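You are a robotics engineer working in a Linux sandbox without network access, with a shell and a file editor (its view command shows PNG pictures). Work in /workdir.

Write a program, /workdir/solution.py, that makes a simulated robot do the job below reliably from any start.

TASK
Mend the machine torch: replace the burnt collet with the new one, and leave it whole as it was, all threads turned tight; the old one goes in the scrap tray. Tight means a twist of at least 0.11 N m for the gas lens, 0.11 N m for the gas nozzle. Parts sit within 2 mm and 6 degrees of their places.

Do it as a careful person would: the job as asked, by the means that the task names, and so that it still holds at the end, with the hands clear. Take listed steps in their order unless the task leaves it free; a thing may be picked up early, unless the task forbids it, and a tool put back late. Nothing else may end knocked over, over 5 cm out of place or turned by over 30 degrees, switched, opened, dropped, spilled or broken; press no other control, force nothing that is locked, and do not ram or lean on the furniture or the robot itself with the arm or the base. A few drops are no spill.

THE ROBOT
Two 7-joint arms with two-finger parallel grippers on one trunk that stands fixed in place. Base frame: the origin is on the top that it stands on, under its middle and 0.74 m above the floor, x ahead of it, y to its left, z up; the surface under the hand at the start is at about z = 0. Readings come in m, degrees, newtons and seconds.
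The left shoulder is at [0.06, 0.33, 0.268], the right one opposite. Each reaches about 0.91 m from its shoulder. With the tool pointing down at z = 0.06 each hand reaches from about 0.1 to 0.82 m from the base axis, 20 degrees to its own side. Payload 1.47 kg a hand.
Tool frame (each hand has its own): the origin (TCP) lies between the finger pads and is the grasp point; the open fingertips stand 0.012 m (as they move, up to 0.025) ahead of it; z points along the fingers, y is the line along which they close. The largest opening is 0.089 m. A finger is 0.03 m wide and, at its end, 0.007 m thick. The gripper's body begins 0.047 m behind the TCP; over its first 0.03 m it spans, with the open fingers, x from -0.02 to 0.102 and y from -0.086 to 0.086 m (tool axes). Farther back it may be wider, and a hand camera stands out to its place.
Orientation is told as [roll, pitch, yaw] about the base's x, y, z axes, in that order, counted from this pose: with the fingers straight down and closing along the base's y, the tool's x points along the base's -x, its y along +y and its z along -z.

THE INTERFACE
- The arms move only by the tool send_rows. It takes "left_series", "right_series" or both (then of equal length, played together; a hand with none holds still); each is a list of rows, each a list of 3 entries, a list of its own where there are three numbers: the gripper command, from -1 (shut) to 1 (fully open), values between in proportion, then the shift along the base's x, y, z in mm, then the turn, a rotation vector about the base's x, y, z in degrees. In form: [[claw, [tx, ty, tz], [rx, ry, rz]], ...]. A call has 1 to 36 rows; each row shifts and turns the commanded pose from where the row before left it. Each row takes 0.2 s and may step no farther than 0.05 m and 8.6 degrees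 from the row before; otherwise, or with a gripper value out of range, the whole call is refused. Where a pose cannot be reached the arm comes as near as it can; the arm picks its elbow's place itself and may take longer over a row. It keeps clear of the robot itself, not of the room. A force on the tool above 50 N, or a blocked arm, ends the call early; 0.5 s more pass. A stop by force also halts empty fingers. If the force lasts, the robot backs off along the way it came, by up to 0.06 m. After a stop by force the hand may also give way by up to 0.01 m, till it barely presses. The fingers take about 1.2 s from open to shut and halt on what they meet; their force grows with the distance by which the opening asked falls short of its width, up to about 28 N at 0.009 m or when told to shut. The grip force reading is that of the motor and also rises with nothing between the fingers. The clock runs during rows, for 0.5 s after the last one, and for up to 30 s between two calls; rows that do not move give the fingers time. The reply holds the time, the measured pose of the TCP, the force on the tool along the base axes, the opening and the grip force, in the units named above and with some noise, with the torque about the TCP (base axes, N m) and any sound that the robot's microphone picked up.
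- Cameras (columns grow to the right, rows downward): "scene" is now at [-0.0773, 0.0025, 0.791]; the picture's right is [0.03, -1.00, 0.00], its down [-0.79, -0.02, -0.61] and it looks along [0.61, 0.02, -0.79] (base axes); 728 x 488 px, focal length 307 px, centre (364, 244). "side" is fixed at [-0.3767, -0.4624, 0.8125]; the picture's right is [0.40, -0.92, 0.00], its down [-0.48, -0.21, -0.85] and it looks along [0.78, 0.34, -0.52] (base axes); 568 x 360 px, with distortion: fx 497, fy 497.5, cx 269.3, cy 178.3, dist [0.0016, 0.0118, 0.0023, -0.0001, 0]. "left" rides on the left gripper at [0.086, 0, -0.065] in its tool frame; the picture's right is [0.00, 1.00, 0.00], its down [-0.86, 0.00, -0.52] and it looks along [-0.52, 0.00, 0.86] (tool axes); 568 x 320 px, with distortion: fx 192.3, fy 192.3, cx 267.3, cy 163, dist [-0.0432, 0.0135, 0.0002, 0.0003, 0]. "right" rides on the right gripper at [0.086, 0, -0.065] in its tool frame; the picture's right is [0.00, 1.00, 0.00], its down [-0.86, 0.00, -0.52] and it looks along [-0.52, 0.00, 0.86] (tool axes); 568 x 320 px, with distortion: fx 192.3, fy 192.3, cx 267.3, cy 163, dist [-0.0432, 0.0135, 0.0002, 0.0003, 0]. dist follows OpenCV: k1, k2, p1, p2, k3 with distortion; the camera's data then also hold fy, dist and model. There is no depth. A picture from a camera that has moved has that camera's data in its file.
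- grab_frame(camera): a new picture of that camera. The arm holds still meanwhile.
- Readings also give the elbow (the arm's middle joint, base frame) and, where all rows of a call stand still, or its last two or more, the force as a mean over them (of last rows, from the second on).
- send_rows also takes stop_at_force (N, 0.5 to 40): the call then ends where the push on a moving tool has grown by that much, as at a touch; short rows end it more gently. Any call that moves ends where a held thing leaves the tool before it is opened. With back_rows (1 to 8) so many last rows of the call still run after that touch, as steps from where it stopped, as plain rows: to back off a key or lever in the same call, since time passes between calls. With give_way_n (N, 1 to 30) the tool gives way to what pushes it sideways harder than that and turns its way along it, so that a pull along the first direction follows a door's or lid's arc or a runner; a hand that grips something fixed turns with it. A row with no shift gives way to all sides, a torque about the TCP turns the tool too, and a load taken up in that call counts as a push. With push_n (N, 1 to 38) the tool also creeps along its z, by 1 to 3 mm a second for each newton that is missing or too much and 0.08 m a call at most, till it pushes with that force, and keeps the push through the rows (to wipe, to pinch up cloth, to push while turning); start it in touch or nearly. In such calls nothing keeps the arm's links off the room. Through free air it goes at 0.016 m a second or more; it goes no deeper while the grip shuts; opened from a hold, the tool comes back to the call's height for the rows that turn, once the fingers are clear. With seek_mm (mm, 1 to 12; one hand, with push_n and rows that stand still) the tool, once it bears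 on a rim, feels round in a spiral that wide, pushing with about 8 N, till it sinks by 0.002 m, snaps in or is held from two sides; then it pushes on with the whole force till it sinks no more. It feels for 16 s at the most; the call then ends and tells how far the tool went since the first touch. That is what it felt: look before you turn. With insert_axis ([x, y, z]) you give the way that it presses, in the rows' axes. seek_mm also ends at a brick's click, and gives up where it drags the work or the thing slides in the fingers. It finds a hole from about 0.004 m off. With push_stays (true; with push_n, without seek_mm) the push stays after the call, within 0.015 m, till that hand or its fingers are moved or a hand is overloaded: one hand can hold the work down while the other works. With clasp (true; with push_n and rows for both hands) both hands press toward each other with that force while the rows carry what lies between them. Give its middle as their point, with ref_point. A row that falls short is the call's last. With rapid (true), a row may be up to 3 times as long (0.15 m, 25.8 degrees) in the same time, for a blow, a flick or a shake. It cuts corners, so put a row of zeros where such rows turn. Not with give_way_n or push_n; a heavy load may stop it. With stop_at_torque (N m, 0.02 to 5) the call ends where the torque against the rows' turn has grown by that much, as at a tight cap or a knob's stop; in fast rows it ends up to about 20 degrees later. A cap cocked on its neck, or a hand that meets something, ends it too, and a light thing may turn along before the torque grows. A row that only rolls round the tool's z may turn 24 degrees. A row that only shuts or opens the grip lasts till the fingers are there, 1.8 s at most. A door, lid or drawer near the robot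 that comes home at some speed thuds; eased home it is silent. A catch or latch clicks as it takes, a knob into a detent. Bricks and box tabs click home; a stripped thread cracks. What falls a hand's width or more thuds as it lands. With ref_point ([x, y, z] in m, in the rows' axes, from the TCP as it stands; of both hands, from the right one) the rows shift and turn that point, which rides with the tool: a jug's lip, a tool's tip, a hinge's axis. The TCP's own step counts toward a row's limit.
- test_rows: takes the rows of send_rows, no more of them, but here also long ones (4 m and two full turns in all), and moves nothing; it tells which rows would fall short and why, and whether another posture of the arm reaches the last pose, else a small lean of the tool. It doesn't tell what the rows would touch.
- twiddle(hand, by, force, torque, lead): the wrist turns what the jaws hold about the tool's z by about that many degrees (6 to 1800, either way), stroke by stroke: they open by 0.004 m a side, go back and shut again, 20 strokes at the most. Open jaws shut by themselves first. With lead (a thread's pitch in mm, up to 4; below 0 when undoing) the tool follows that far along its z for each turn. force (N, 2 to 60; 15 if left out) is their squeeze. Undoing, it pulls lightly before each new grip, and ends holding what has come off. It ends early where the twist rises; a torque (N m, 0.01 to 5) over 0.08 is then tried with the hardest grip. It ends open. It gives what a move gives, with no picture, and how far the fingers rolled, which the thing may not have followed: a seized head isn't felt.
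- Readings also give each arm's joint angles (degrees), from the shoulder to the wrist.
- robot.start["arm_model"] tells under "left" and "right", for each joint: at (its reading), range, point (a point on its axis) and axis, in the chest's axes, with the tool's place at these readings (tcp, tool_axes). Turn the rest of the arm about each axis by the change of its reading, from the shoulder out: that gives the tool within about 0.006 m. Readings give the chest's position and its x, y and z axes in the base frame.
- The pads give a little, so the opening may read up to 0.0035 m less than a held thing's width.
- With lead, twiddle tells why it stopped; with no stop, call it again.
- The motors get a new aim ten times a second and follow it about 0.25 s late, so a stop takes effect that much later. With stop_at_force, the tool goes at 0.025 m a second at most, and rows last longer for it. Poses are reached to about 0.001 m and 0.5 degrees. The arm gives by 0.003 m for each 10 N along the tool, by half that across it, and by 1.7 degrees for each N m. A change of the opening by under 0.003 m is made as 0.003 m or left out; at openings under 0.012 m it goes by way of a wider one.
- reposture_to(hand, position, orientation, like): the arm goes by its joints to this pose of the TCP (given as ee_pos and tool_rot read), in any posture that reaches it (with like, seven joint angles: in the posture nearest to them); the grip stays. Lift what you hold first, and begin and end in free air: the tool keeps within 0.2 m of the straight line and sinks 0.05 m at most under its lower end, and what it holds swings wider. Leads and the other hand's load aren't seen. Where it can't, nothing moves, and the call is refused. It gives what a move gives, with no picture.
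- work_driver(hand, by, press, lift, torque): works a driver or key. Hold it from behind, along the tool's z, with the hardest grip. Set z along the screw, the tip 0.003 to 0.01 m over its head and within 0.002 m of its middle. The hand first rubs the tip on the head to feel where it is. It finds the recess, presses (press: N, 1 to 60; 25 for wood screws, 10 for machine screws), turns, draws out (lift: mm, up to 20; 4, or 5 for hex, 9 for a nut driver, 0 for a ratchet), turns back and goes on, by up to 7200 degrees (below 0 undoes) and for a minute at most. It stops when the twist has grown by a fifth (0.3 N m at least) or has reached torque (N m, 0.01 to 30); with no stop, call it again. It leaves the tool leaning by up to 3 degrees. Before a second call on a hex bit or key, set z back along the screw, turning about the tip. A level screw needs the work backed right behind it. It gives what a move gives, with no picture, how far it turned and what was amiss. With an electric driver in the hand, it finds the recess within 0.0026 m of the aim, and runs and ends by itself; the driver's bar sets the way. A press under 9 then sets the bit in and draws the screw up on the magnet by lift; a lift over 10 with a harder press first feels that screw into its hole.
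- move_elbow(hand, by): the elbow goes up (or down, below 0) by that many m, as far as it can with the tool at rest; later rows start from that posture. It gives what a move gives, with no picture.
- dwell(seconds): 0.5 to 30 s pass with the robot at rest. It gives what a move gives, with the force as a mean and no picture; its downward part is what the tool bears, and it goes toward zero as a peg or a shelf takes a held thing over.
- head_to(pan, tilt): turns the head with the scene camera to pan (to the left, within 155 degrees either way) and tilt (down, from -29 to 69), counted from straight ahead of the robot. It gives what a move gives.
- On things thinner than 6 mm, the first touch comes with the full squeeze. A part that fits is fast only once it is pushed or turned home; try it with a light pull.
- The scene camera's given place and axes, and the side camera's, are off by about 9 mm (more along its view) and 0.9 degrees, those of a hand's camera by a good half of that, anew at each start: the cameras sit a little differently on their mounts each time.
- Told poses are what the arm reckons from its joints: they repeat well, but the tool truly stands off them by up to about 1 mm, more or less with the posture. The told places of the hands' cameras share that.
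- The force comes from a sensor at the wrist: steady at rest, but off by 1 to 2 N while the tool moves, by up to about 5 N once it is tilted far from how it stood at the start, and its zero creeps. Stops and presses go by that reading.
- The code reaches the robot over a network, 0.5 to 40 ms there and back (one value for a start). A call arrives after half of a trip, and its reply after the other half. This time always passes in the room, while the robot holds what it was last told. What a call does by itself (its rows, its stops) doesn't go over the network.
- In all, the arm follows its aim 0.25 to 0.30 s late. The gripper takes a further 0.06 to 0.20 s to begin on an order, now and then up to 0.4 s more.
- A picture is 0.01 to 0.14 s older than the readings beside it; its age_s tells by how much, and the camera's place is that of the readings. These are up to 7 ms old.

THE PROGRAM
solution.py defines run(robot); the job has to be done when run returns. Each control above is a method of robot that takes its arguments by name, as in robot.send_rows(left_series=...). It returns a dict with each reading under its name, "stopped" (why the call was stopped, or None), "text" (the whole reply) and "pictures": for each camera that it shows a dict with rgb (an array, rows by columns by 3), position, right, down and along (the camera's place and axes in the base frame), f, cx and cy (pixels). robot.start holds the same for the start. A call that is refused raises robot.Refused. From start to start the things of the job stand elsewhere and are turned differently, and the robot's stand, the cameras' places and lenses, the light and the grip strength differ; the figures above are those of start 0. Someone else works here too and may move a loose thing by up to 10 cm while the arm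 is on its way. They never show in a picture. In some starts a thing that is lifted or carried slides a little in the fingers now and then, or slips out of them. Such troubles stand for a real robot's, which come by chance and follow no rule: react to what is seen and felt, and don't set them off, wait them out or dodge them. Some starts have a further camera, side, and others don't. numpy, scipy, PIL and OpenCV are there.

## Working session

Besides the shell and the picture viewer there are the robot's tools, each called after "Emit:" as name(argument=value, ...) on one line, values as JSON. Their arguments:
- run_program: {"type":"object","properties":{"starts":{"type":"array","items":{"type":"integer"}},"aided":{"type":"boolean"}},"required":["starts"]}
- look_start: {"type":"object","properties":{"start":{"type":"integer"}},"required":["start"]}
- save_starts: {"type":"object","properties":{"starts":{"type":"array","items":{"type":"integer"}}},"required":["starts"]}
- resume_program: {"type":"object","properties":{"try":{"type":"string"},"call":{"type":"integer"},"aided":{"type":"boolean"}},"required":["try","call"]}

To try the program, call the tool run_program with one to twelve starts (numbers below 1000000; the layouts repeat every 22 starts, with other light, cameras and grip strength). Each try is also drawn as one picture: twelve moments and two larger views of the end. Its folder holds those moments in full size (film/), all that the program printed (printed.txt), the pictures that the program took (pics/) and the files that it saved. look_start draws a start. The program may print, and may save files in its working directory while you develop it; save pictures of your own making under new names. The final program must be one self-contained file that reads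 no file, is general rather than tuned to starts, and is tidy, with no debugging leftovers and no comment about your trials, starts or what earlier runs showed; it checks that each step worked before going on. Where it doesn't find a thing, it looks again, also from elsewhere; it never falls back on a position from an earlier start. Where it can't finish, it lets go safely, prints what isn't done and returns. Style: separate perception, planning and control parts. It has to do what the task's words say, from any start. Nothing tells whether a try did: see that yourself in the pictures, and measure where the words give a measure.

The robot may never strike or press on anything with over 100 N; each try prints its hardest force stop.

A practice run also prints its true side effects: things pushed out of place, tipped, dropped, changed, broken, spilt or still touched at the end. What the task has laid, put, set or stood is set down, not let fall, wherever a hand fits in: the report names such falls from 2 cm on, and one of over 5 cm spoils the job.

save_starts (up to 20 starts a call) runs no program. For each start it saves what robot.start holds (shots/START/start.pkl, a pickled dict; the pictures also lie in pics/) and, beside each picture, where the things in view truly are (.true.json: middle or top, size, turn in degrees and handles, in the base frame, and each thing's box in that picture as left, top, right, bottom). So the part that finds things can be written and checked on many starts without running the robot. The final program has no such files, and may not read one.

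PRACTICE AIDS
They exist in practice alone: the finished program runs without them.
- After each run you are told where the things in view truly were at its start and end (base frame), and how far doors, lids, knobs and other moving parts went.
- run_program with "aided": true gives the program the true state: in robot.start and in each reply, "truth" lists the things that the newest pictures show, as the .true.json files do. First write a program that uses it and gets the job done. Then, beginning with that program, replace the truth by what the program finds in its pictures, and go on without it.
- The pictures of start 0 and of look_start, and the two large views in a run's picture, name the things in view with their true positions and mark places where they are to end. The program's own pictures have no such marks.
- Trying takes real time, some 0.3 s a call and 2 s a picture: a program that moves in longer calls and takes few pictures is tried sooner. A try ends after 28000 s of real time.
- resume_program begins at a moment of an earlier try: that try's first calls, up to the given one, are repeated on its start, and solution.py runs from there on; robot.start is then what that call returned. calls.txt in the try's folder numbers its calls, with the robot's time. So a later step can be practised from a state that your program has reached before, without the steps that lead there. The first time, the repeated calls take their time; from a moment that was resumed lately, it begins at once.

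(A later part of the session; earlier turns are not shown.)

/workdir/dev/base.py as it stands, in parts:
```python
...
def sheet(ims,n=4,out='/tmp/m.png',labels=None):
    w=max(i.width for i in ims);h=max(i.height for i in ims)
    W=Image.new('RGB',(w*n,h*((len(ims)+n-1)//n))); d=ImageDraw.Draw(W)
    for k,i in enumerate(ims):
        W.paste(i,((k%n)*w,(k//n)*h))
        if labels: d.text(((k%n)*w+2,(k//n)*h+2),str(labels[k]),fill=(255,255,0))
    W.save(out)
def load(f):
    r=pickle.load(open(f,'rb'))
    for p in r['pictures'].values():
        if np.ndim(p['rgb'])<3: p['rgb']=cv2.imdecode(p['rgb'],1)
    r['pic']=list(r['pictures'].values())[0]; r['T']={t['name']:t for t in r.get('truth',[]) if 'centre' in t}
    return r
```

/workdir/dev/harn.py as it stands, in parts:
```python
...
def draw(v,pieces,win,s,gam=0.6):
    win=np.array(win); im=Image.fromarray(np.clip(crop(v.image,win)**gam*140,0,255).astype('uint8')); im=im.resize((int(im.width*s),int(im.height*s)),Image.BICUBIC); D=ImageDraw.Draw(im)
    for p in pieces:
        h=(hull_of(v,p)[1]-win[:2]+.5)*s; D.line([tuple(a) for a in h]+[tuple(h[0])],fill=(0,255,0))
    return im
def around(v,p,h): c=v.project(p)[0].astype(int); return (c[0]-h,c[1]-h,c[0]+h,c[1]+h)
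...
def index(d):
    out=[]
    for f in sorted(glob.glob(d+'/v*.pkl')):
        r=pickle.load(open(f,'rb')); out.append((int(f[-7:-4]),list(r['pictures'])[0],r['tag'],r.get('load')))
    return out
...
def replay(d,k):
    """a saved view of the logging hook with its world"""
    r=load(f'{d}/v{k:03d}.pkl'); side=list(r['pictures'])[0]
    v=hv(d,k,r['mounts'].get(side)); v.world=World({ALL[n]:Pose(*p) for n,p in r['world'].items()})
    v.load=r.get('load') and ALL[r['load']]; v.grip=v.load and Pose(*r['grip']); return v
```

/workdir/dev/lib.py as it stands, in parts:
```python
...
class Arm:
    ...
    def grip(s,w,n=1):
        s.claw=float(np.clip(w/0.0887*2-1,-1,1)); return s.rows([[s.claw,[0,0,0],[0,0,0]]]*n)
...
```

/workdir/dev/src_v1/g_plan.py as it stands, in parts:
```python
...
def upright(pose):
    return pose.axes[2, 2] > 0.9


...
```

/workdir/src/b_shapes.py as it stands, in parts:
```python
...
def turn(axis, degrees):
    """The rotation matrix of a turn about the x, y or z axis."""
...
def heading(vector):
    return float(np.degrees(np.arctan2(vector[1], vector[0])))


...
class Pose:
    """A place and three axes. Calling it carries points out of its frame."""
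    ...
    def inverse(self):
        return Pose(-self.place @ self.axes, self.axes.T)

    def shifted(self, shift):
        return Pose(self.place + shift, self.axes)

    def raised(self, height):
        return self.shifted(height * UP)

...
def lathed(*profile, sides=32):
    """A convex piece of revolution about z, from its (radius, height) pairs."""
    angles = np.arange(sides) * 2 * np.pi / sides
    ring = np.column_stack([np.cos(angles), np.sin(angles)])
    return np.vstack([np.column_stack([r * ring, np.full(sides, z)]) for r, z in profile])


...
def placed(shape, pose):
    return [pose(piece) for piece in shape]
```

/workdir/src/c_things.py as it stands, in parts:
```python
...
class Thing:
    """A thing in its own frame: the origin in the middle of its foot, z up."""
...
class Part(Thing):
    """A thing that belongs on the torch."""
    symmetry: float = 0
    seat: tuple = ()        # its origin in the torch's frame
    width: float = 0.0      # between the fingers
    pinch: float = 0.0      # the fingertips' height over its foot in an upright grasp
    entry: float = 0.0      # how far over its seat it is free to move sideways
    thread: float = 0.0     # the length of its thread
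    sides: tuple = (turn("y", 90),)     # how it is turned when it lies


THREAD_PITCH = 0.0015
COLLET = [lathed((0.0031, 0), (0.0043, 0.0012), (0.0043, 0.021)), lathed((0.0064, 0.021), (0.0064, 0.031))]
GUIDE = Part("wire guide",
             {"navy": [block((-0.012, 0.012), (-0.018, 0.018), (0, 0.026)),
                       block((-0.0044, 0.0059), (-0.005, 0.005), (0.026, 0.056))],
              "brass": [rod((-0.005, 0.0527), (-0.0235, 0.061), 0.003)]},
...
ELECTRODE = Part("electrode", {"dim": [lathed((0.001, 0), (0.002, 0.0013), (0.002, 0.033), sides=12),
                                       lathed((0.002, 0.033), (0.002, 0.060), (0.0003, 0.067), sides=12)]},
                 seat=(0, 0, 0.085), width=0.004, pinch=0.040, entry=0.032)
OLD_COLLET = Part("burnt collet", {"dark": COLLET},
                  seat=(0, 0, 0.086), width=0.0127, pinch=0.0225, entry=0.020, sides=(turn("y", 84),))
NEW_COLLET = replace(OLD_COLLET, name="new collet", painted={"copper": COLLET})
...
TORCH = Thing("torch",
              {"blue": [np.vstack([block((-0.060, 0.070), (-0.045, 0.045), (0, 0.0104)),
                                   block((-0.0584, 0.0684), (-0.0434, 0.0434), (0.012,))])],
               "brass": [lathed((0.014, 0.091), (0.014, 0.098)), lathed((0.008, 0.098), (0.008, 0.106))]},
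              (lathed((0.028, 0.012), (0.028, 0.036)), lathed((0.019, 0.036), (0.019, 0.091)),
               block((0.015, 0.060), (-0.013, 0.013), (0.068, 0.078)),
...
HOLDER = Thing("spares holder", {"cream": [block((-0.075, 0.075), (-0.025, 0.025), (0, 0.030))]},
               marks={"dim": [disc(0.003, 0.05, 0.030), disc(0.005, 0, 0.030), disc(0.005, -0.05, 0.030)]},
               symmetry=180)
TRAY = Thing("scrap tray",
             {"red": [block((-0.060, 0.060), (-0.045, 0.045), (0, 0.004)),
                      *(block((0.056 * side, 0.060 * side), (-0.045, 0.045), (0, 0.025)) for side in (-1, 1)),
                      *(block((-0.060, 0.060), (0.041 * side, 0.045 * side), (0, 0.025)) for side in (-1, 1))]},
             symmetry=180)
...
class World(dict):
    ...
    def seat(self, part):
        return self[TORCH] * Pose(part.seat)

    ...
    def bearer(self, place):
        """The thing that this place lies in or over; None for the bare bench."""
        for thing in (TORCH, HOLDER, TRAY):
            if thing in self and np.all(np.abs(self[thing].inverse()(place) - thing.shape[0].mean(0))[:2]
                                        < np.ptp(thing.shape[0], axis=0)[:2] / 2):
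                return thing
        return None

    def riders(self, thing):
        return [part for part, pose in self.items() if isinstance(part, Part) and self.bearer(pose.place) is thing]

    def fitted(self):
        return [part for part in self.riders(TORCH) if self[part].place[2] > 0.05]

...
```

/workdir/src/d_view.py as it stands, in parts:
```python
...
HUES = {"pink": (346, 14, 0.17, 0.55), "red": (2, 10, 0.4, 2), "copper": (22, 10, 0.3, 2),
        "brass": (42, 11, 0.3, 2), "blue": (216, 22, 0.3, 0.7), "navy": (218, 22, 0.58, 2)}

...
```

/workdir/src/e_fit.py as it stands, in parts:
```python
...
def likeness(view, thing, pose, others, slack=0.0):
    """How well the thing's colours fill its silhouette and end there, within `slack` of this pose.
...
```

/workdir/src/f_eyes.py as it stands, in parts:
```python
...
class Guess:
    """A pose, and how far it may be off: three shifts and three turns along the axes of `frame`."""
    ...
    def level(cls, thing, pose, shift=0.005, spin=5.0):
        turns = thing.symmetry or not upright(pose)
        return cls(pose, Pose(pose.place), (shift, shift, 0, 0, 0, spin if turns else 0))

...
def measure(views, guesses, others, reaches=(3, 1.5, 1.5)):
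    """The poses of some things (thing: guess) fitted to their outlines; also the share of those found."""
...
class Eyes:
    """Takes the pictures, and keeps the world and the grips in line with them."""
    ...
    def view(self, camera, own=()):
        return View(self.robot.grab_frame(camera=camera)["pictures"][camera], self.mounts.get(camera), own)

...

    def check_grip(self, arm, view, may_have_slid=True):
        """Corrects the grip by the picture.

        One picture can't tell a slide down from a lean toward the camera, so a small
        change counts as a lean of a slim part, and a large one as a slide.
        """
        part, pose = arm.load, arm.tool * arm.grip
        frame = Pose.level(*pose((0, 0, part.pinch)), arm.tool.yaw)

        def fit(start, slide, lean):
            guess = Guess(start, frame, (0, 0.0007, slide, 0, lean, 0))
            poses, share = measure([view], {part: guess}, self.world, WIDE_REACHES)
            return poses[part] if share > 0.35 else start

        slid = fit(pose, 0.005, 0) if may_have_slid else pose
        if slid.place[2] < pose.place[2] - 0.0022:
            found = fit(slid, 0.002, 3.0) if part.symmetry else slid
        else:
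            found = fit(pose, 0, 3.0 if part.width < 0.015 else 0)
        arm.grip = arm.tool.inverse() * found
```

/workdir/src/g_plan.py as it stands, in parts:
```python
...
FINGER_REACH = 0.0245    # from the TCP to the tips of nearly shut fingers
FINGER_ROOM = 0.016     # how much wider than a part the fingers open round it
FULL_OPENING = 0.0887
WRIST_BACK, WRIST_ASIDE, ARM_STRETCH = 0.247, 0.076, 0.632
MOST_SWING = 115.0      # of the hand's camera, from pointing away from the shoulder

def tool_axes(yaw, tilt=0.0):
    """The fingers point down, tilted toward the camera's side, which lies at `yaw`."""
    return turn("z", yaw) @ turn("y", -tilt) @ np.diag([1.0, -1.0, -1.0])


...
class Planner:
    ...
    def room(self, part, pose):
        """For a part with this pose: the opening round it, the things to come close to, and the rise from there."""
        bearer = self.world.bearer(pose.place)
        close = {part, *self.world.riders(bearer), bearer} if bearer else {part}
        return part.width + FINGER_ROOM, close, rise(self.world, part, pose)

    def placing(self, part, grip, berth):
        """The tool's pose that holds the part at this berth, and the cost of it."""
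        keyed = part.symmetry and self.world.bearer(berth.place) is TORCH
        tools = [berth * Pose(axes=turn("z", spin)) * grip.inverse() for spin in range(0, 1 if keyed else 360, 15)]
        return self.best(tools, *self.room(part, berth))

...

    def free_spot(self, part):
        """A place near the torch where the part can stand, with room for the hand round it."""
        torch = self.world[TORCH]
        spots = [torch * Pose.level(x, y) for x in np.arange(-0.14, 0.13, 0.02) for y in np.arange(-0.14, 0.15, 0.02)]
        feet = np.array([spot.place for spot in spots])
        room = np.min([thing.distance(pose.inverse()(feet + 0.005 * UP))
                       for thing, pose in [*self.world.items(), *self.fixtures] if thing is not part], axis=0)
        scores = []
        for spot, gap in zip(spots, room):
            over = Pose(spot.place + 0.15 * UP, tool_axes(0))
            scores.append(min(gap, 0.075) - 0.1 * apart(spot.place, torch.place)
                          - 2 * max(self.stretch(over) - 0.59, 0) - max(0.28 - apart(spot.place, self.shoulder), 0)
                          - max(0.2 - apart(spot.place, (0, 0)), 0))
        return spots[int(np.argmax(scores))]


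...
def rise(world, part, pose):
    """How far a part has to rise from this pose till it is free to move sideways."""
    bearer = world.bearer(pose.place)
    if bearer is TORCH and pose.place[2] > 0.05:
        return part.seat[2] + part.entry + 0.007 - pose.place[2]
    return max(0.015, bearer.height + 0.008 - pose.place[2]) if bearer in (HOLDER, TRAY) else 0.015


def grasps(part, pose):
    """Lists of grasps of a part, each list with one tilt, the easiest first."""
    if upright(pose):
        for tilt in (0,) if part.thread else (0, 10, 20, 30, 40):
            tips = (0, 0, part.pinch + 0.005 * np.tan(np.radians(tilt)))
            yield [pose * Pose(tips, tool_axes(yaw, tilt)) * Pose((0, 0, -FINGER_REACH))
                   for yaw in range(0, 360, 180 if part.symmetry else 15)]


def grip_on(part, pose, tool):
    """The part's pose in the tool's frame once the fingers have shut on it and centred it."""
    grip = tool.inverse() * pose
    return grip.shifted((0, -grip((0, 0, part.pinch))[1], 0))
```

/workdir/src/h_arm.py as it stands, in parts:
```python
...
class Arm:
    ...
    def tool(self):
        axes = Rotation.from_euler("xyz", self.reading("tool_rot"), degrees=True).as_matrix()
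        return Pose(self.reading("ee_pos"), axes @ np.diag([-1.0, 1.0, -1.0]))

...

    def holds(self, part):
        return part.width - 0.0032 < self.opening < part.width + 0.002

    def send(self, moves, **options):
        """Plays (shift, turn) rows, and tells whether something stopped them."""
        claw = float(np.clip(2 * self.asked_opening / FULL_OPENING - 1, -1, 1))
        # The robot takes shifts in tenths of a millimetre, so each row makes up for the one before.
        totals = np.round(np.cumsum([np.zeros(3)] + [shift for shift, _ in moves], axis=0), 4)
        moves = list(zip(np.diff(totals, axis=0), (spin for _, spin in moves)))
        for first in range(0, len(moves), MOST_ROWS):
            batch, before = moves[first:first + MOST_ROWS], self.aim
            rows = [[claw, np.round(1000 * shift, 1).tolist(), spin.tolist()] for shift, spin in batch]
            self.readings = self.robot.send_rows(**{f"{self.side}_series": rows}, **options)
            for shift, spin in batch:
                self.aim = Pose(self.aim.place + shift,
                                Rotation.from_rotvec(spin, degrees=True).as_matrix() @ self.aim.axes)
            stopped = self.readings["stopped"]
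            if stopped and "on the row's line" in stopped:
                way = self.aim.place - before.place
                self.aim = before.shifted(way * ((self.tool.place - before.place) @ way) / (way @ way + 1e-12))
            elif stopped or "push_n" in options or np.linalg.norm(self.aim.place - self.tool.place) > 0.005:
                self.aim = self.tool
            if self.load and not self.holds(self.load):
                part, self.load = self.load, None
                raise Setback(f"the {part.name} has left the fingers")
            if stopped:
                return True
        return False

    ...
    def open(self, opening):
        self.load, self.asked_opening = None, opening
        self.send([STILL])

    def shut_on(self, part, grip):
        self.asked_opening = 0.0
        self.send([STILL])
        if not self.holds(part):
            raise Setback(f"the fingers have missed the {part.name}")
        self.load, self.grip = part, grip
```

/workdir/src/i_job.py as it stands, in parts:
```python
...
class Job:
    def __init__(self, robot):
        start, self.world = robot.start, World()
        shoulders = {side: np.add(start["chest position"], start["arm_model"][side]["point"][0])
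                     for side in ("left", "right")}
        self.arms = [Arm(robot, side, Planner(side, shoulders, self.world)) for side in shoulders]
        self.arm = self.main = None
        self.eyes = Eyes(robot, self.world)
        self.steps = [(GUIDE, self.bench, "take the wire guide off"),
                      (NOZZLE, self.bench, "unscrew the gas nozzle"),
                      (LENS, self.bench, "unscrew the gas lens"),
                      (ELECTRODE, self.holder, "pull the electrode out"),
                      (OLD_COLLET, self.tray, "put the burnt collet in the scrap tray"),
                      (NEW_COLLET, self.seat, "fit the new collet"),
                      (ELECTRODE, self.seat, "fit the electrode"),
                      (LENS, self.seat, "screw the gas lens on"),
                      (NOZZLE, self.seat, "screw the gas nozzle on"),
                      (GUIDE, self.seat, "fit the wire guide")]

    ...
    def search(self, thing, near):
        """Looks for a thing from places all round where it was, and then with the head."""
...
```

View /tmp/m.png

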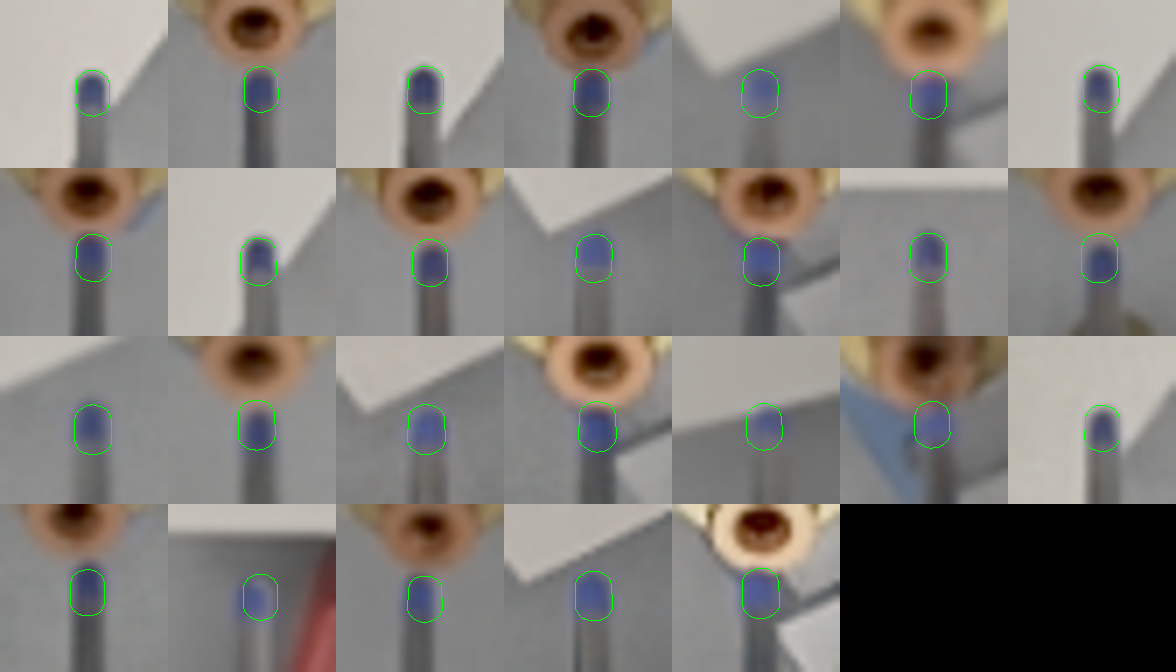

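```bash
cd /workdir && python3 - <<'E'
p='src/f_eyes.py'; s=open(p).read()
i=s.index('    def check_grip(')
s=s[:i]+'''    def check_grip(self, arm, view, may_have_slid=True, may_lean=False):
        """Corrects the grip by the picture.

        One picture can't tell a slide down from a shift or lean toward the camera,
        so only a large change counts as a slide.
        """
        part, pose = arm.load, arm.tool * arm.grip
        shown = ELECTRODE_BAND if part is ELECTRODE else part

        def fit(start, shift=0.0, slide=0.0, lean=0.0):
            frame = Pose.level(*pose((0, 0, part.pinch)), arm.tool.yaw)
            guess = Guess(start, frame, (shift, 0.0007, slide, 0, lean, 0))
            poses, share = measure([view], {shown: guess}, self.world, (4, 2, 1.5))
            return poses[shown] if share > 0.35 else start

        def aligned(options):
            return max(options, key=lambda option: likeness(view, shown, option, self.world)[0])

        slid = pose
        if may_have_slid:
            slid = fit(aligned(pose.raised(-slide) for slide in np.arange(0, 0.02, 0.002)), slide=0.005)
        if slid.place[2] < pose.place[2] - 0.0028:
            found = fit(slid, slide=0.002, lean=3.0) if part.symmetry else slid
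        else:
            found = fit(pose, lean=4.0) if may_lean else fit(pose, shift=0.002)
        arm.grip = arm.tool.inverse() * found
'''
open(p,'w').write(s)
p='src/c_things.py'; s=open(p).read()
s=s.replace('''OLD_COLLET = Part(''','''ELECTRODE_BAND = Thing("electrode's band", {"violet": [lathed((0.0017, 0.001), (0.002, 0.005), sides=12)]})
OLD_COLLET = Part(''',1)
open(p,'w').write(s)
p='src/d_view.py'; s=open(p).read()
s=s.replace('''"navy": (218, 22, 0.58, 2)}''','''"navy": (218, 22, 0.58, 2),
        "violet": (235, 14, 0.25, 2)}''',1)
open(p,'w').write(s)
E
cat > /tmp/a.py <<'E'
exec(open('/workdir/dev/harn.py').read())
from types import SimpleNamespace as NS
res={}
for d in sorted(glob.glob('/workdir/runs/02[12]_*')):
    for k,side,tag,ld in index(d):
        if ld and tag=='carry':
            v=replay(d,k); out=[]
            for slide in (0,0.004,0.008,0.014):
                pose=v.tool*v.grip
                arm=NS(load=v.load,tool=v.tool,grip=v.tool.inverse()*pose.raised(slide))
                Eyes(None,v.world).check_grip(arm,v); f=v.tool*arm.grip
                e=turn('z',-v.tool.yaw)@(f.place-pose.place)*1000
                out.append(e[[0,2]] if slide else e)
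            res.setdefault(ld,[]).append((d[-3:],k,np.round(np.concatenate(out),1)))
for ld,l in res.items():
    print(ld); 
    A=np.array([x[2] for x in l]); print(' mean',A.mean(0).round(1),'\n sd  ',A.std(0).round(1))
    for x in l:
        if np.abs(x[2]).max()>1.6: print('   ',*x)
E
python3 /tmp/a.py
```

```text
wire guide
 mean [-0.1 -0.  -0.4 -0.2 -0.3 -0.2 -0.3 -0.3 -0.4] 
 sd   [0.3 0.4 1.3 0.4 1.3 0.5 1.3 0.5 1.3]
    399 9 [ 0.8  0.3 -3.1  1.  -2.8  1.1 -2.6  1.2 -2.3]
    413 39 [-0.2 -0.4 -6.  -0.3 -6.  -0.3 -6.1 -0.3 -6.1]
gas nozzle
 mean [-0.1  0.1 -2.8  0.  -2.8  0.  -2.8  0.  -1. ] 
 sd   [0.6 0.5 4.5 0.  4.5 0.  4.5 0.  3. ]
    396 36 [-0.   0.3 -8.5 -0.  -8.5 -0.  -8.5 -0.  -1.3]
    399 39 [-0.   0.5 -3.6 -0.  -3.6 -0.  -3.6 -0.  -3.6]
    400 12 [ 0.  0. -8.  0. -8.  0. -8.  0. -0.]
    400 36 [ 0.  -0.  -9.6  0.  -9.6  0.  -9.6  0.   0.5]
    401 36 [ -0.    0.2 -15.3  -0.  -15.2   0.  -15.3   0.  -15. ]
    402 12 [ -0.   -0.5 -11.6  -0.  -11.6  -0.  -11.6  -0.   -2.8]
    402 36 [ 0.  -0.1 -8.5  0.  -8.5 -0.  -8.5 -0.  -1.2]
    405 12 [ 0.  -0.3 -6.9  0.  -6.9  0.  -6.9  0.  -1.2]
    413 12 [ 1.6  0.7 -0.  -0.  -2.5 -0.  -2.5 -0.  -2.5]
gas lens
 mean [-0.2  0.   0.   0.2  0.5  0.   0.3  0.   0.3] 
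 sd   [0.8 0.5 0.  0.6 1.3 0.  0.8 0.  0.8]
    398 15 [-0. -0.  0.  0.  4.  0.  2.  0.  2.]
    400 15 [-1.6 -0.6  0.   2.8  4.   0.   1.4 -0.   1.4]
    411 15 [-3.3  0.3  0.   1.4  4.  -0.   2.8  0.   2.8]
electrode
 mean [ 0.1 -0.   0.   0.1 -0.   0.  -0.2  0.  -0.2] 
 sd   [0.7 0.4 0.  0.5 1.5 0.  1.1 0.  1.1]
    398 18 [ 1.2 -0.3  0.  -0.  -2.1 -0.  -2.1 -0.  -2.1]
    401 18 [ 1.4 -0.1 -0.   0.  -2.6  0.  -2.6  0.  -2.6]
    402 30 [-1.4 -0.4  0.   1.5  4.  -0.   2.  -0.   2. ]
    405 30 [-1.2 -0.3  0.   1.9  4.   0.   1.6  0.   1.6]
burnt collet
 mean [-0.   0.2  0.   0.1  0.3  0.   0.1  0.   0.1] 
 sd   [0.5 0.4 0.  0.3 1.2 0.  0.6 0.  0.6]
    411 27 [-0.6  0.2 -0.   1.2  4.  -0.   1.4 -0.   1.4]
new collet
 mean [-0.3  0.   0.   0.1  0.3  0.   0.2  0.   0.2] 
 sd   [0.8 0.4 0.  0.4 1.1 0.  0.8 0.  0.8]
    415 25 [-2.8  0.3  0.   1.5  4.   0.   2.6  0.   2.6]
```

```bash
cd /workdir && cat > /tmp/b.py <<'E'
exec(open('/workdir/dev/harn.py').read())
from types import SimpleNamespace as NS
ims=[]
for d,k in (('022_start411',15),('022_start400',15),('022_start398',15),('022_start415',25),('022_start401',36),('022_start402',12)):
    v=replay('/workdir/runs/'+d,k); pose=v.tool*v.grip
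    arm=NS(load=v.load,tool=v.tool,grip=v.grip); Eyes(None,v.world).check_grip(arm,v,False)
    w=around(v,pose((0,0,0.02)),45)
    ims.append(draw(v,placed(v.load.shape,pose),w,3.2)); ims.append(draw(v,placed(v.load.shape,v.tool*arm.grip),w,3.2))
sheet(ims,4)
E
python3 /tmp/b.py;  awk '/Done: unscrew the gas nozzle/,/Done: unscrew the gas lens/' runs/022_start411/printed.txt | tail -22 | cut -c1-170
```

```text
      l unscrew/rewind/open 1 t 199.2 p [0.5994, 0.0746, 0.1325] e [-0.   0.1 -0.2] r [0.0, 0.1, -95.3] F [0.2, -0.1, 0.0] Tz 0.0 w 0.0361 j [69, 46, -60, 90, 42, 68, 85]
      l unscrew/rewind/roll 11 t 201.9 p [0.5996, 0.0744, 0.1328] e [ 0.2 -0.1  0.1] r [-0.2, -0.1, 44.4] F [0.1, 0.2, -0.1] Tz 0.0 w 0.0361 j [42, 31, -21, 92, 12, 58, -
      l rewind/move/follow 2 t 202.9 p [0.5996, 0.0743, 0.1327] e [ 0.2 -0.2 -0. ] r [-0.2, -0.1, 44.5] F [0.0, 0.3, 0.0] Tz 0.0 w 0.0361 j [42, 31, -21, 92, 12, 58, -118
      l unscrew/rewind/shut_on 1 t 204.2 p [0.5996, 0.0743, 0.1327] e [ 0.2 -0.2 -0. ] r [-0.2, -0.1, 44.5] F [0.2, 0.3, 0.0] Tz 0.01 w 0.0224 j [42, 31, -21, 92, 12, 58,
      l pick/unscrew/roll 16 t 207.9 p [0.6003, 0.0755, 0.1335] e [ 0.9  1.  -0.1] r [0.1, 0.1, -94.7] F [2.6, 1.7, 0.1] Tz -0.01 w 0.0224 j [69, 46, -60, 90, 42, 69, 85]
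      l unscrew/rewind/open 1 t 209.1 p [0.5995, 0.0744, 0.1336] e [ 0.1 -0.1 -0. ] r [0.1, 0.1, -95.1] F [0.0, -0.3, -0.4] Tz 0.0 w 0.0363 j [69, 46, -60, 90, 42, 68, 85
      l unscrew/rewind/roll 11 t 211.8 p [0.5994, 0.0749, 0.1335] e [-0.   0.4 -0.1] r [-0.1, -0.3, 44.7] F [-0.4, -0.4, -0.1] Tz 0.01 w 0.0363 j [42, 31, -21, 92, 12, 58
      l rewind/move/follow 2 t 212.7 p [0.5995, 0.0744, 0.1332] e [ 0.1 -0.1 -0.4] r [-0.1, -0.3, 44.6] F [-0.2, -0.3, 0.0] Tz 0.01 w 0.0363 j [42, 31, -21, 92, 12, 58, -
      l unscrew/rewind/shut_on 1 t 214.1 p [0.5996, 0.0743, 0.1332] e [ 0.2 -0.2 -0.4] r [-0.1, -0.3, 44.6] F [0.3, -0.6, 0.1] Tz -0.01 w 0.022 j [42, 31, -21, 92, 12, 58
      l pick/unscrew/roll 16 t 217.8 p [0.6001, 0.0755, 0.1346] e [0.7 1.  0.1] r [0.1, 0.3, -95.2] F [2.1, 2.5, 0.0] Tz 0.0 w 0.022 j [69, 46, -61, 90, 42, 69, 85] 
      l pick/unscrew/resists_pull 2 t 218.7 p [0.6001, 0.0755, 0.1346] e [0.7 1.  0.1] r [0.1, 0.3, -95.2] F [2.3, 2.4, 0.1] Tz -0.01 w 0.022 j [69, 46, -61, 90, 42, 69, 
      l pick/unscrew/resists_pull 3 t 219.8 p [0.5987, 0.074, 0.1372] e [-0.7 -0.5 -0.3] r [0.0, 0.2, -95.7] F [0.0, -0.2, -0.5] Tz -0.01 w 0.022 j [69, 46, -60, 90, 42, 
      l pick/feel/follow 12 t 222.8 p [0.5992, 0.0747, 0.1911] e [-0.2  0.2  0.5] r [0.0, 0.2, -95.7] F [-0.1, -0.1, -0.5] Tz -0.01 w 0.022 j [69, 42, -63, 85, 38, 75, 87
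      l carry/travel/follow 14 t 226.3 p [0.4991, 0.195, 0.112] e [-0.1  0.6 -0.6] r [-0.1, -0.1, -119.8] F [0.0, 0.0, -0.4] Tz 0.0 w 0.022 j [85, 22, -71, 127, 28, 49, 5
   v015 left carry
   * check_grip None gas lens at [0.499  0.1949 0.0814] yaw -89.8 lean 0.1 ERR [ 1.   0.9 -0.6] tyaw -84.0 ttilt 0 cpu 0.1
      l put/move/follow 4 t 227.8 p [0.4994, 0.1949, 0.0385] e [ 0.2  0.5 -0.1] r [-0.1, 0.0, -119.8] F [-0.4, -0.1, -0.5] Tz 0.0 w 0.022 j [73, 30, -56, 128, 40, 41, 48]
      l put/feel/follow 10 t 229.7 p [0.4993, 0.1945, 0.0301] e [ 0.1  0.1 -0. ] r [-0.1, 0.0, -119.9] F [0.0, 0.1, 0.2] Tz 0.0 w 0.022 j [72, 31, -54, 128, 41, 40, 47] s
      l transfer/put/open 1 t 230.8 p [0.4993, 0.1945, 0.0301] e [ 0.1  0.1 -0. ] r [-0.1, 0.0, -119.9] F [0.1, 0.1, 0.2] Tz 0.01 w 0.0425 j [72, 31, -54, 128, 41, 40, 47
      l put/move/follow 3 t 231.9 p [0.4994, 0.195, 0.0624] e [ 0.2  0.6 -0.1] r [-0.1, 0.0, -119.8] F [0.1, 0.1, -0.1] Tz 0.01 w 0.0425 j [76, 27, -60, 128, 35, 43, 51] 
   v016 left put
Done: unscrew the gas lens.
```

View /tmp/m.png

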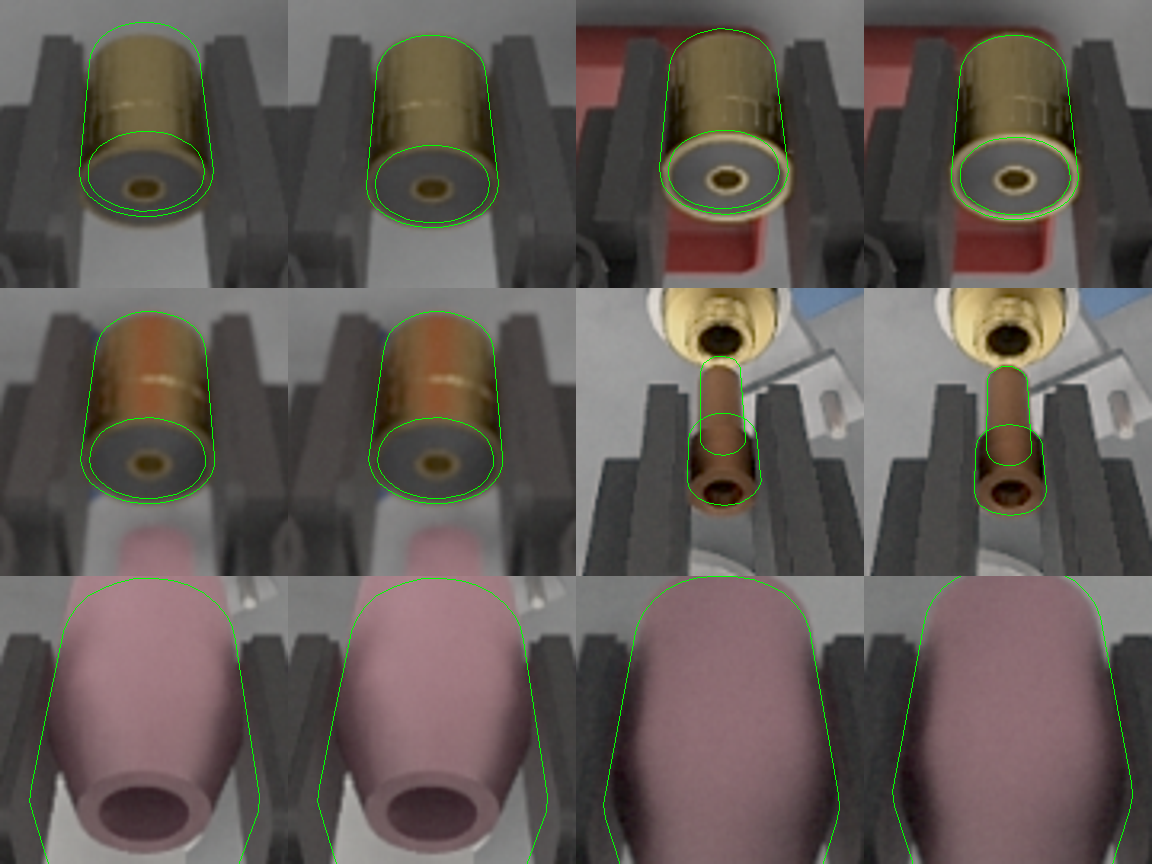

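```bash
cd /workdir && python3 - <<'E'
p='src/f_eyes.py'; s=open(p).read()
i=s.index('    def check_grip(')
s=s[:i]+'''    def check_grip(self, arm, view, pressed=False, height_known=False):
        """Corrects the grip by the picture. A part that has slid or been `pressed` may lean, too.

        One picture can't tell a slide down from a shift toward the camera, so a change
        counts as a shift as far as that is likely, and the rest of it as a slide.
        """
        part, pose = arm.load, arm.tool * arm.grip
        shown, likely = (ELECTRODE_BAND, 0.002) if part is ELECTRODE else (part, 0.001)
        frame = Pose.level(*pose((0, 0, part.pinch)), arm.tool.yaw)

        def fit(start, shift=0.0, slide=0.0, lean=0.0):
            guess = Guess(start, frame, (shift, 0.0007, slide, 0, lean, 0))
            poses, share = measure([view], {shown: guess}, self.world, (4, 2, 1.5))
            return (poses[shown], share) if share > 0.35 else (pose, 0.0)

        slid, _ = max((fit(pose.raised(-slide), slide=0.005) for slide in (0, 0.005, 0.010, 0.015)),
                      key=lambda found: found[1] + 4 * (found[0].place[2] - pose.place[2]))
        drop = pose.place[2] - slid.place[2]
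        slide = 0.0 if height_known else drop - np.clip(drop, -likely, likely)
        leans = (pressed or slide > 0.001) and not part.thread
        start = frame * Pose((0.75 * (drop - slide), 0, -slide)) * frame.inverse() * pose
        arm.grip = arm.tool.inverse() * fit(start, shift=0.001, lean=3.0 if leans else 0.0)[0]
'''
open(p,'w').write(s)
E
cat > /tmp/a.py <<'E'
exec(open('/workdir/dev/harn.py').read())
from types import SimpleNamespace as NS
import re
res={}
for d in sorted(glob.glob('/workdir/runs/02[12]_*')):
    L=open(d+'/printed.txt').read()
    for k,side,tag,ld in index(d):
        if ld and tag=='carry':
            v=replay(d,k); out=[]
            seg=L[L.index('v%03d'%k):]; m=re.search(r'(put/open|screw_on/rewind/open) 1 t \S+ p \[[^,]*, [^,]*, ([^\]]*)\]',seg); z=float(m.group(2))
            pose=v.tool*v.grip; b=v.world.bearer(pose.place)
            foot={None:0,TRAY:.004,HOLDER:.006,TORCH:v.load.seat[2]+v.load.thread}[b]
            true=(foot-(z-(v.tool.place[2]-pose.place[2])))*1000
            for slide in (0,0.004,0.012):
                arm=NS(load=v.load,tool=v.tool,grip=v.tool.inverse()*pose.raised(slide))
                Eyes(None,v.world).check_grip(arm,v); f=v.tool*arm.grip
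                e=turn('z',-v.tool.yaw)@(f.place-pose.place)*1000; e[2]-=true
                out.append([*e[[0,2]],np.degrees(np.arcsin((turn('z',-v.tool.yaw)@f.axes[:,2])[0]))])
            res.setdefault(ld,[]).append((d[-3:],k,round(true,1),np.round(np.concatenate(out),1)))
for ld,l in res.items():
    print(ld); 
    A=np.array([x[-1] for x in l]); print(' mean',A.mean(0).round(1),'\n sd  ',A.std(0).round(1))
    for x in l:
        if np.abs(x[-1][[0,1,3,4,6,7]]).max()>2.2 or abs(x[2])>1.2: print('   ',*x)
E
python3 /tmp/a.py
```

```text
wire guide
 mean [-0.1  0.1 -0.   0.5  1.1  2.3  0.6  1.2  2.3] 
 sd   [0.4 0.4 0.7 0.3 0.4 1.7 0.3 0.4 1.7]
    399 9 -2.8 [ 1.2  0.4 -2.5  1.2  0.4 -2.5  1.2  0.4 -2.5]
    413 39 -6.9 [0.5 2.  2.4 0.6 2.  2.3 0.6 2.  2.3]
gas nozzle
 mean [-0.1  0.2  0.   1.3  1.1  0.   1.4  1.3  0. ] 
 sd   [0.7 0.7 0.1 0.4 1.  0.1 0.1 0.8 0.1]
    399 15 -0.5 [-1.2  0.5 -0.1  1.4  2.4 -0.1  1.4  2.4 -0.1]
    399 39 -3.9 [1.3 1.3 0.  1.3 1.3 0.  1.3 1.3 0. ]
    401 36 -13.6 [ 1.1 -0.6  0.3  1.1 -0.7  0.3  1.4 -0.4  0.3]
    402 12 -3.2 [-0.4  0.1  0.1  1.4  1.4  0.1  1.4  1.4  0.1]
    402 36 -2.9 [-0.1  2.9 -0.1  1.5  4.  -0.1  1.5  4.  -0.1]
gas lens
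 mean [-0.2  0.3  0.   1.   1.6  0.   1.1  2.   0. ] 
 sd   [0.5 1.1 0.2 0.3 1.1 0.2 0.3 2.2 0.2]
    398 15 0.3 [-0.  -0.3 -0.1  0.   3.7 -0.1  0.  11.7 -0.1]
    400 15 0.1 [-1.1  0.3  0.1  1.1  2.3  0.1  1.1  2.3  0.1]
    402 15 -1.3 [0.4 1.3 0.1 0.5 2.  0.1 1.9 2.8 0.1]
    402 33 -2.5 [0.  2.5 0.1 1.2 3.5 0.1 1.3 3.7 0.1]
    405 33 -2.7 [-0.2  2.7  0.3  1.3  3.9  0.3  1.6  4.1  0.3]
    411 15 0.5 [-1.2  1.3  0.1  1.2  3.3  0.1  1.2  3.3  0.1]
    411 38 -2.7 [0.5 2.7 0.1 1.2 3.3 0.1 1.2 3.4 0.1]
    413 15 0.2 [-1.3 -2.6  0.1  0.8  0.   0.1  0.6 -0.1  0.1]
electrode
 mean [ 0.1 -0.  -0.   1.3  1.8  0.2  1.4  1.8  0.2] 
 sd   [0.7 0.9 0.1 0.1 1.3 0.3 0.2 1.2 0.2]
    399 21 -0.1 [-0.1  0.1  0.   1.4  2.3  0.1  1.3  2.4  0.1]
    402 18 -1.9 [0.5 1.9 0.1 1.5 3.3 0.1 1.6 3.3 0. ]
    402 30 1.0 [-1.4 -1.  -0.2  1.5  3.  -0.2  1.5  3.  -0.1]
    405 30 0.6 [-1.2 -0.6  0.1  1.5  3.   0.1  1.6  3.  -0.1]
    410 18 -0.3 [-0.7  0.3 -0.1  1.5  3.3 -0.1  1.5  3.3  0. ]
    412 18 -0.4 [-0.4  0.4  0.   1.4  3.   0.2  1.3  2.9  0.3]
    413 18 -3.0 [-0.6  3.  -0.1  1.2  5.8  0.4  0.7  5.3  0.7]
    415 18 -0.3 [-0.3  0.3  0.   1.4  2.7  0.2  1.3  2.7  0.2]
burnt collet
 mean [-0.1  0.1  0.   0.7  1.2  0.8  0.7  1.2  0.8] 
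 sd   [0.5 0.4 0.1 0.2 0.4 0.9 0.2 0.4 0.9]
new collet
 mean [-0.1  0.1  0.1  0.7  1.2  1.   0.8  1.3  1.3] 
 sd   [0.4 0.4 0.1 0.6 0.7 1.5 0.6 0.7 1.5]
    415 25 0.3 [-1.1  1.3 -0.1  1.   3.3 -0.1  0.2  3.3  3. ]
```

```bash
cd /workdir && python3 - <<'E'
p='src/f_eyes.py'; s=open(p).read()
i=s.index('    def check_grip(')
s=s[:i]+'''    def check_grip(self, arm, view, pressed=False, height_known=False):
        """Corrects the grip by the picture. A part that has slid or been `pressed` may lean, too.

        One picture can't tell a slide down from a shift toward the camera,
        so only a change that is too large for a shift counts as a slide.
        """
        part, pose = arm.load, arm.tool * arm.grip
        shown, most_shift = (ELECTRODE_BAND, 0.0024) if part is ELECTRODE else (part, 0.0016)
        frame = Pose.level(*pose((0, 0, part.pinch)), arm.tool.yaw)

        def fit(start, shift=0.0, slide=0.0, lean=0.0):
            guess = Guess(start, frame, (shift, 0.0007, slide, 0, lean, 0))
            poses, share = measure([view], {shown: guess}, self.world, (4, 2, 1.5))
            return (poses[shown], share) if share > 0.35 else (pose, 0.0)

        found, _ = max((fit(pose.raised(-slide), slide=0.005) for slide in (0, 0.005, 0.010, 0.015)),
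                       key=lambda result: result[1] + 4 * (result[0].place[2] - pose.place[2]))
        drop = pose.place[2] - found.place[2]
        slid = drop > most_shift and not height_known
        lean = 3.0 if (slid or pressed) and not part.thread else 0.0
        if not slid:
            found = fit(pose.shifted(0.75 * drop * frame.axes[:, 0]), shift=0.001, lean=lean)[0]
        elif lean and shown is part:
            found = fit(found, slide=0.002, lean=lean)[0]
        arm.grip = arm.tool.inverse() * found
'''
open(p,'w').write(s)
E
python3 /tmp/a.py
```

```text
wire guide
 mean [-0.1  0.1 -0.1 -0.2  0.1  0.8 -0.3  0.   0.7] 
 sd   [0.3 0.3 0.7 0.4 0.4 1.5 0.5 0.4 1.2]
    399 9 -2.8 [ 0.8 -0.4 -3.3  1.  -0.1 -3.   1.1  0.3 -2.3]
    413 39 -6.9 [-0.2  0.9  0.7 -0.3  0.9  0.8 -0.3  0.8  0.6]
gas nozzle
 mean [-0.2  0.   0.   0.   0.1  0.   0.   0.3  0. ] 
 sd   [0.6 0.9 0.1 0.  1.  0.1 0.  0.8 0.1]
    399 39 -3.9 [-0.   0.3  0.   0.   0.3  0.  -0.   0.3  0. ]
    401 36 -13.6 [-0.  -1.6  0.3 -0.  -1.7  0.3 -0.  -1.4  0.3]
    402 12 -3.2 [-0.  -0.9  0.1 -0.   0.4  0.1 -0.   0.4  0.1]
    402 36 -2.9 [-0.1  2.9 -0.1 -0.   3.  -0.1 -0.   3.  -0.1]
    413 12 -0.0 [ 0.  -2.5 -0.2 -0.  -2.6 -0.2 -0.  -1.  -0.2]
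gas lens
 mean [-0.3  0.2  0.   0.1  0.7  0.   0.   1.   0. ] 
 sd   [0.8 1.2 0.2 0.3 1.3 0.2 0.  2.4 0.2]
    398 15 0.3 [-0.  -0.3 -0.1  0.   3.7 -0.1  0.  11.7 -0.1]
    402 15 -1.3 [ 0.4  1.3  0.1 -0.   1.   0.1 -0.   1.8  0.1]
    402 33 -2.5 [0.  2.5 0.1 0.  2.5 0.1 0.  2.7 0.1]
    405 33 -2.7 [-0.2  2.7  0.3  0.   2.9  0.3  0.   3.1  0.3]
    411 15 0.5 [-3.3 -0.5  0.1  1.4  3.5  0.1  0.   2.3  0.1]
    411 38 -2.7 [ 0.5  2.7  0.1 -0.   2.3  0.1 -0.   2.4  0.1]
    413 15 0.2 [ 0.  -3.6  0.1  0.  -1.   0.1  0.  -1.1  0.1]
electrode
 mean [ 0.1 -0.1 -0.   0.1 -0.1 -0.   0.  -0.2 -0. ] 
 sd   [0.7 1.  0.1 0.3 1.4 0.1 0.  1.2 0.1]
    401 18 -0.2 [ 0.  -2.4 -0.1  0.  -2.3 -0.1  0.  -2.2 -0.1]
    402 18 -1.9 [ 0.5  1.9  0.1 -0.   1.3  0.1  0.   1.3  0.1]
    402 30 1.0 [-1.4 -1.  -0.2  1.5  3.  -0.2 -0.   1.  -0.2]
    413 18 -3.0 [-0.6  3.  -0.1  0.   3.8 -0.1 -0.   3.3 -0.1]
burnt collet
 mean [-0.1  0.1  0.  -0.1  0.2  0.2 -0.1  0.2  0.2] 
 sd   [0.5 0.5 0.1 0.3 0.4 0.7 0.4 0.5 0.6]
new collet
 mean [-0.3 -0.   0.1 -0.2  0.2  0.8 -0.5  0.   0.9] 
 sd   [0.8 0.2 0.1 0.6 1.  1.  0.5 0.6 0.9]
    415 25 0.3 [-2.8 -0.3 -0.1  1.5  3.7 -0.1 -0.9  1.9  1.6]
```

```bash
cd /workdir && python3 - <<'E'
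import pickle
s=pickle.load(open('shots/0/start.pkl','rb')); print(s['arm_model']['right']['range'])
def edit(p,*pairs):
    s=open(p).read()
    for a,b in pairs:
        assert a in s,(p,a)
        s=s.replace(a,b,1)
    open(p,'w').write(s)
edit('src/c_things.py',
('''    entry: float = 0.0 ''','''    upper: float = 0.023    # how far from its foot it is taken when it lies
    entry: float = 0.0 '''),
('''width=0.004, pinch=0.040, entry''','''width=0.004, pinch=0.040, upper=0.050, entry'''),
('''pinch=0.0225, entry=0.020, sides''','''pinch=0.0225, upper=0.027, entry=0.020, sides'''),
('''    def riders(self''','''    def socket(self, pose):
        """The thing that holds a part with this pose on a seat or in a hole; None if the part is loose."""
        bearer, height = self.bearer(pose.place), pose.place[2]
        return bearer if (bearer is TORCH and height > 0.05) or (bearer is HOLDER and height < 0.02) else None

    def riders(self'''),
('''if self[part].place[2] > 0.05]''','''if self.socket(self[part])]'''),
('''    sides: tuple = (turn("y", 90),)     # how it is turned when it lies
''','''    sides: tuple = (turn("y", 90),)     # how it is turned when it lies

    def span(self, direction):
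        return float(np.ptp(np.vstack(self.painted[self.colour]) @ direction))

    def top(self, pose):
        return float(pose(np.vstack(self.shape))[:, 2].max())
'''))
s=open('src/f_eyes.py').read(); i=s.index('    def check_grip(')
s=s[:i]+'''    def check_grip(self, arm, view, pressed=False, height_known=False):
        """Corrects the grip by the picture. A part that has slid or been `pressed` may lean, too.

        One picture can't tell a slide down from a shift toward the camera,
        so only a change that is too large for a shift counts as a slide.
        """
        part, pose = arm.load, arm.tool * arm.grip
        shown, most_shift = (ELECTRODE_BAND, 0.0018) if part is ELECTRODE else (part, 0.0012)
        frame = Pose.level(*pose((0, 0, part.pinch)), arm.tool.yaw)
        ahead, _, above = (view.camera.place - pose(shown.middle)) @ frame.axes
        slope = ahead / max(above, 0.01)    # the shift that looks like a unit of slide

        def fit(start, shift=0.0, slide=0.0, lean=0.0):
            guess = Guess(start, frame, (shift, 0.0007, slide, 0, lean, 0))
            poses, share = measure([view], {shown: guess}, self.world, (4, 2, 1.5))
            return (poses[shown], share) if share > 0.35 else (pose, 0.0)

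        found = pose
        if slope > 0.35:
            found, _ = max((fit(pose.raised(-slide), slide=0.005) for slide in (0, 0.005, 0.010, 0.015)),
                           key=lambda result: result[1] + 4 * (result[0].place[2] - pose.place[2]))
        shift = slope * (pose.place[2] - found.place[2])
        slid = (shift > most_shift and not height_known) or slope > 2
        lean = 3.0 if (slid or pressed) and not part.thread else 0.0
        if not slid:
            found = fit(pose.shifted(shift * frame.axes[:, 0]), shift=0.001, lean=lean)[0]
        elif lean and shown is part:
            found = fit(found, slide=0.002, lean=lean)[0]
        arm.grip = arm.tool.inverse() * found
'''
open('src/f_eyes.py','w').write(s)
edit('src/g_plan.py',
('''FINGER_ROOM = 0.016     #''','''FINGER_HALF_WIDTH = 0.013
FINGER_ROOM = 0.016      #'''),
('''MOST_SWING = 115.0      #''','''MOST_SWING = 115.0       #'''),
('''        bearer = self.world.bearer(pose.place)
        close = {part, *self.world.riders(bearer), bearer} if bearer else {part}
''','''        socket = self.world.socket(pose)
        close = {part, socket, *self.world.riders(socket)} if socket else {part}
'''),
('''        keyed = part.symmetry and self.world.bearer(berth.place) is TORCH
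''','''        keyed = (part.symmetry and self.world.socket(berth)) or not upright(berth)
'''),
('''    bearer = world.bearer(pose.place)
    if bearer is TORCH and pose.place[2] > 0.05:
''','''    bearer = world.bearer(pose.place)
    if world.socket(pose) is TORCH:
'''),
('''                   for yaw in range(0, 360, 180 if part.symmetry else 15)]
''','''                   for yaw in range(0, 360, 180 if part.symmetry else 15)]
        return
    # The fingers lean toward a lying part's foot, so that they still point down once it stands.
    footward, hold = heading(-pose.axes[:, 2]), pose((0, 0, part.upper))
    ground = pose(np.vstack(part.shape))[:, 2].min()
    hold[2] = max(hold[2] - 0.008, ground + 0.0015)
    for tilt in (0, 35, 45, 55):
        for side in (1, -1):
            corner = (-side * FINGER_HALF_WIDTH if tilt else 0, 0, FINGER_REACH)
            yield [Pose(hold, tool_axes(footward + 90 - 90 * side, side * tilt)) * Pose(corner).inverse()]
'''),
('''    def free_spot(self, part):''','''    def handy_side(self, part):
        """A free place where the part lies as it does now, but with its top toward the shoulder."""
        spot, pose = self.free_spot(part).place, self.world.get(part) or self.held
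        return pose

    def free_spot(self, part):'''))
s=open('src/g_plan.py').read(); i=s.index('    def handy_side'); j=s.index('    def free_spot'); open('src/g_plan.py','w').write(s[:i]+s[j:])
edit('src/h_arm.py',
('''    def holds(self, part):
        return part.width - 0.0032 < self.opening < part.width + 0.002
''','''    def holds(self, part, grip):
        return -0.0033 < self.opening - part.span(grip.axes[1]) < 0.002
'''),
('not self.holds(self.load):','not self.holds(self.load, self.grip):'),
('if not self.holds(part):','if not self.holds(part, grip):'))
E
sed -n '/def transfer/,$p' src/i_job.py | head -5
```

```text
[[-175.0, 175.0], [-116.0, 118.0], [-175.0, 175.0], [-3.0, 181.0], [-175.0, 175.0], [-95.0, 178.0], [-175.0, 175.0]]
    def transfer(self, part, destination):
        for attempt in range(5):
            try:
                if attempt:
                    self.recover(part)
```

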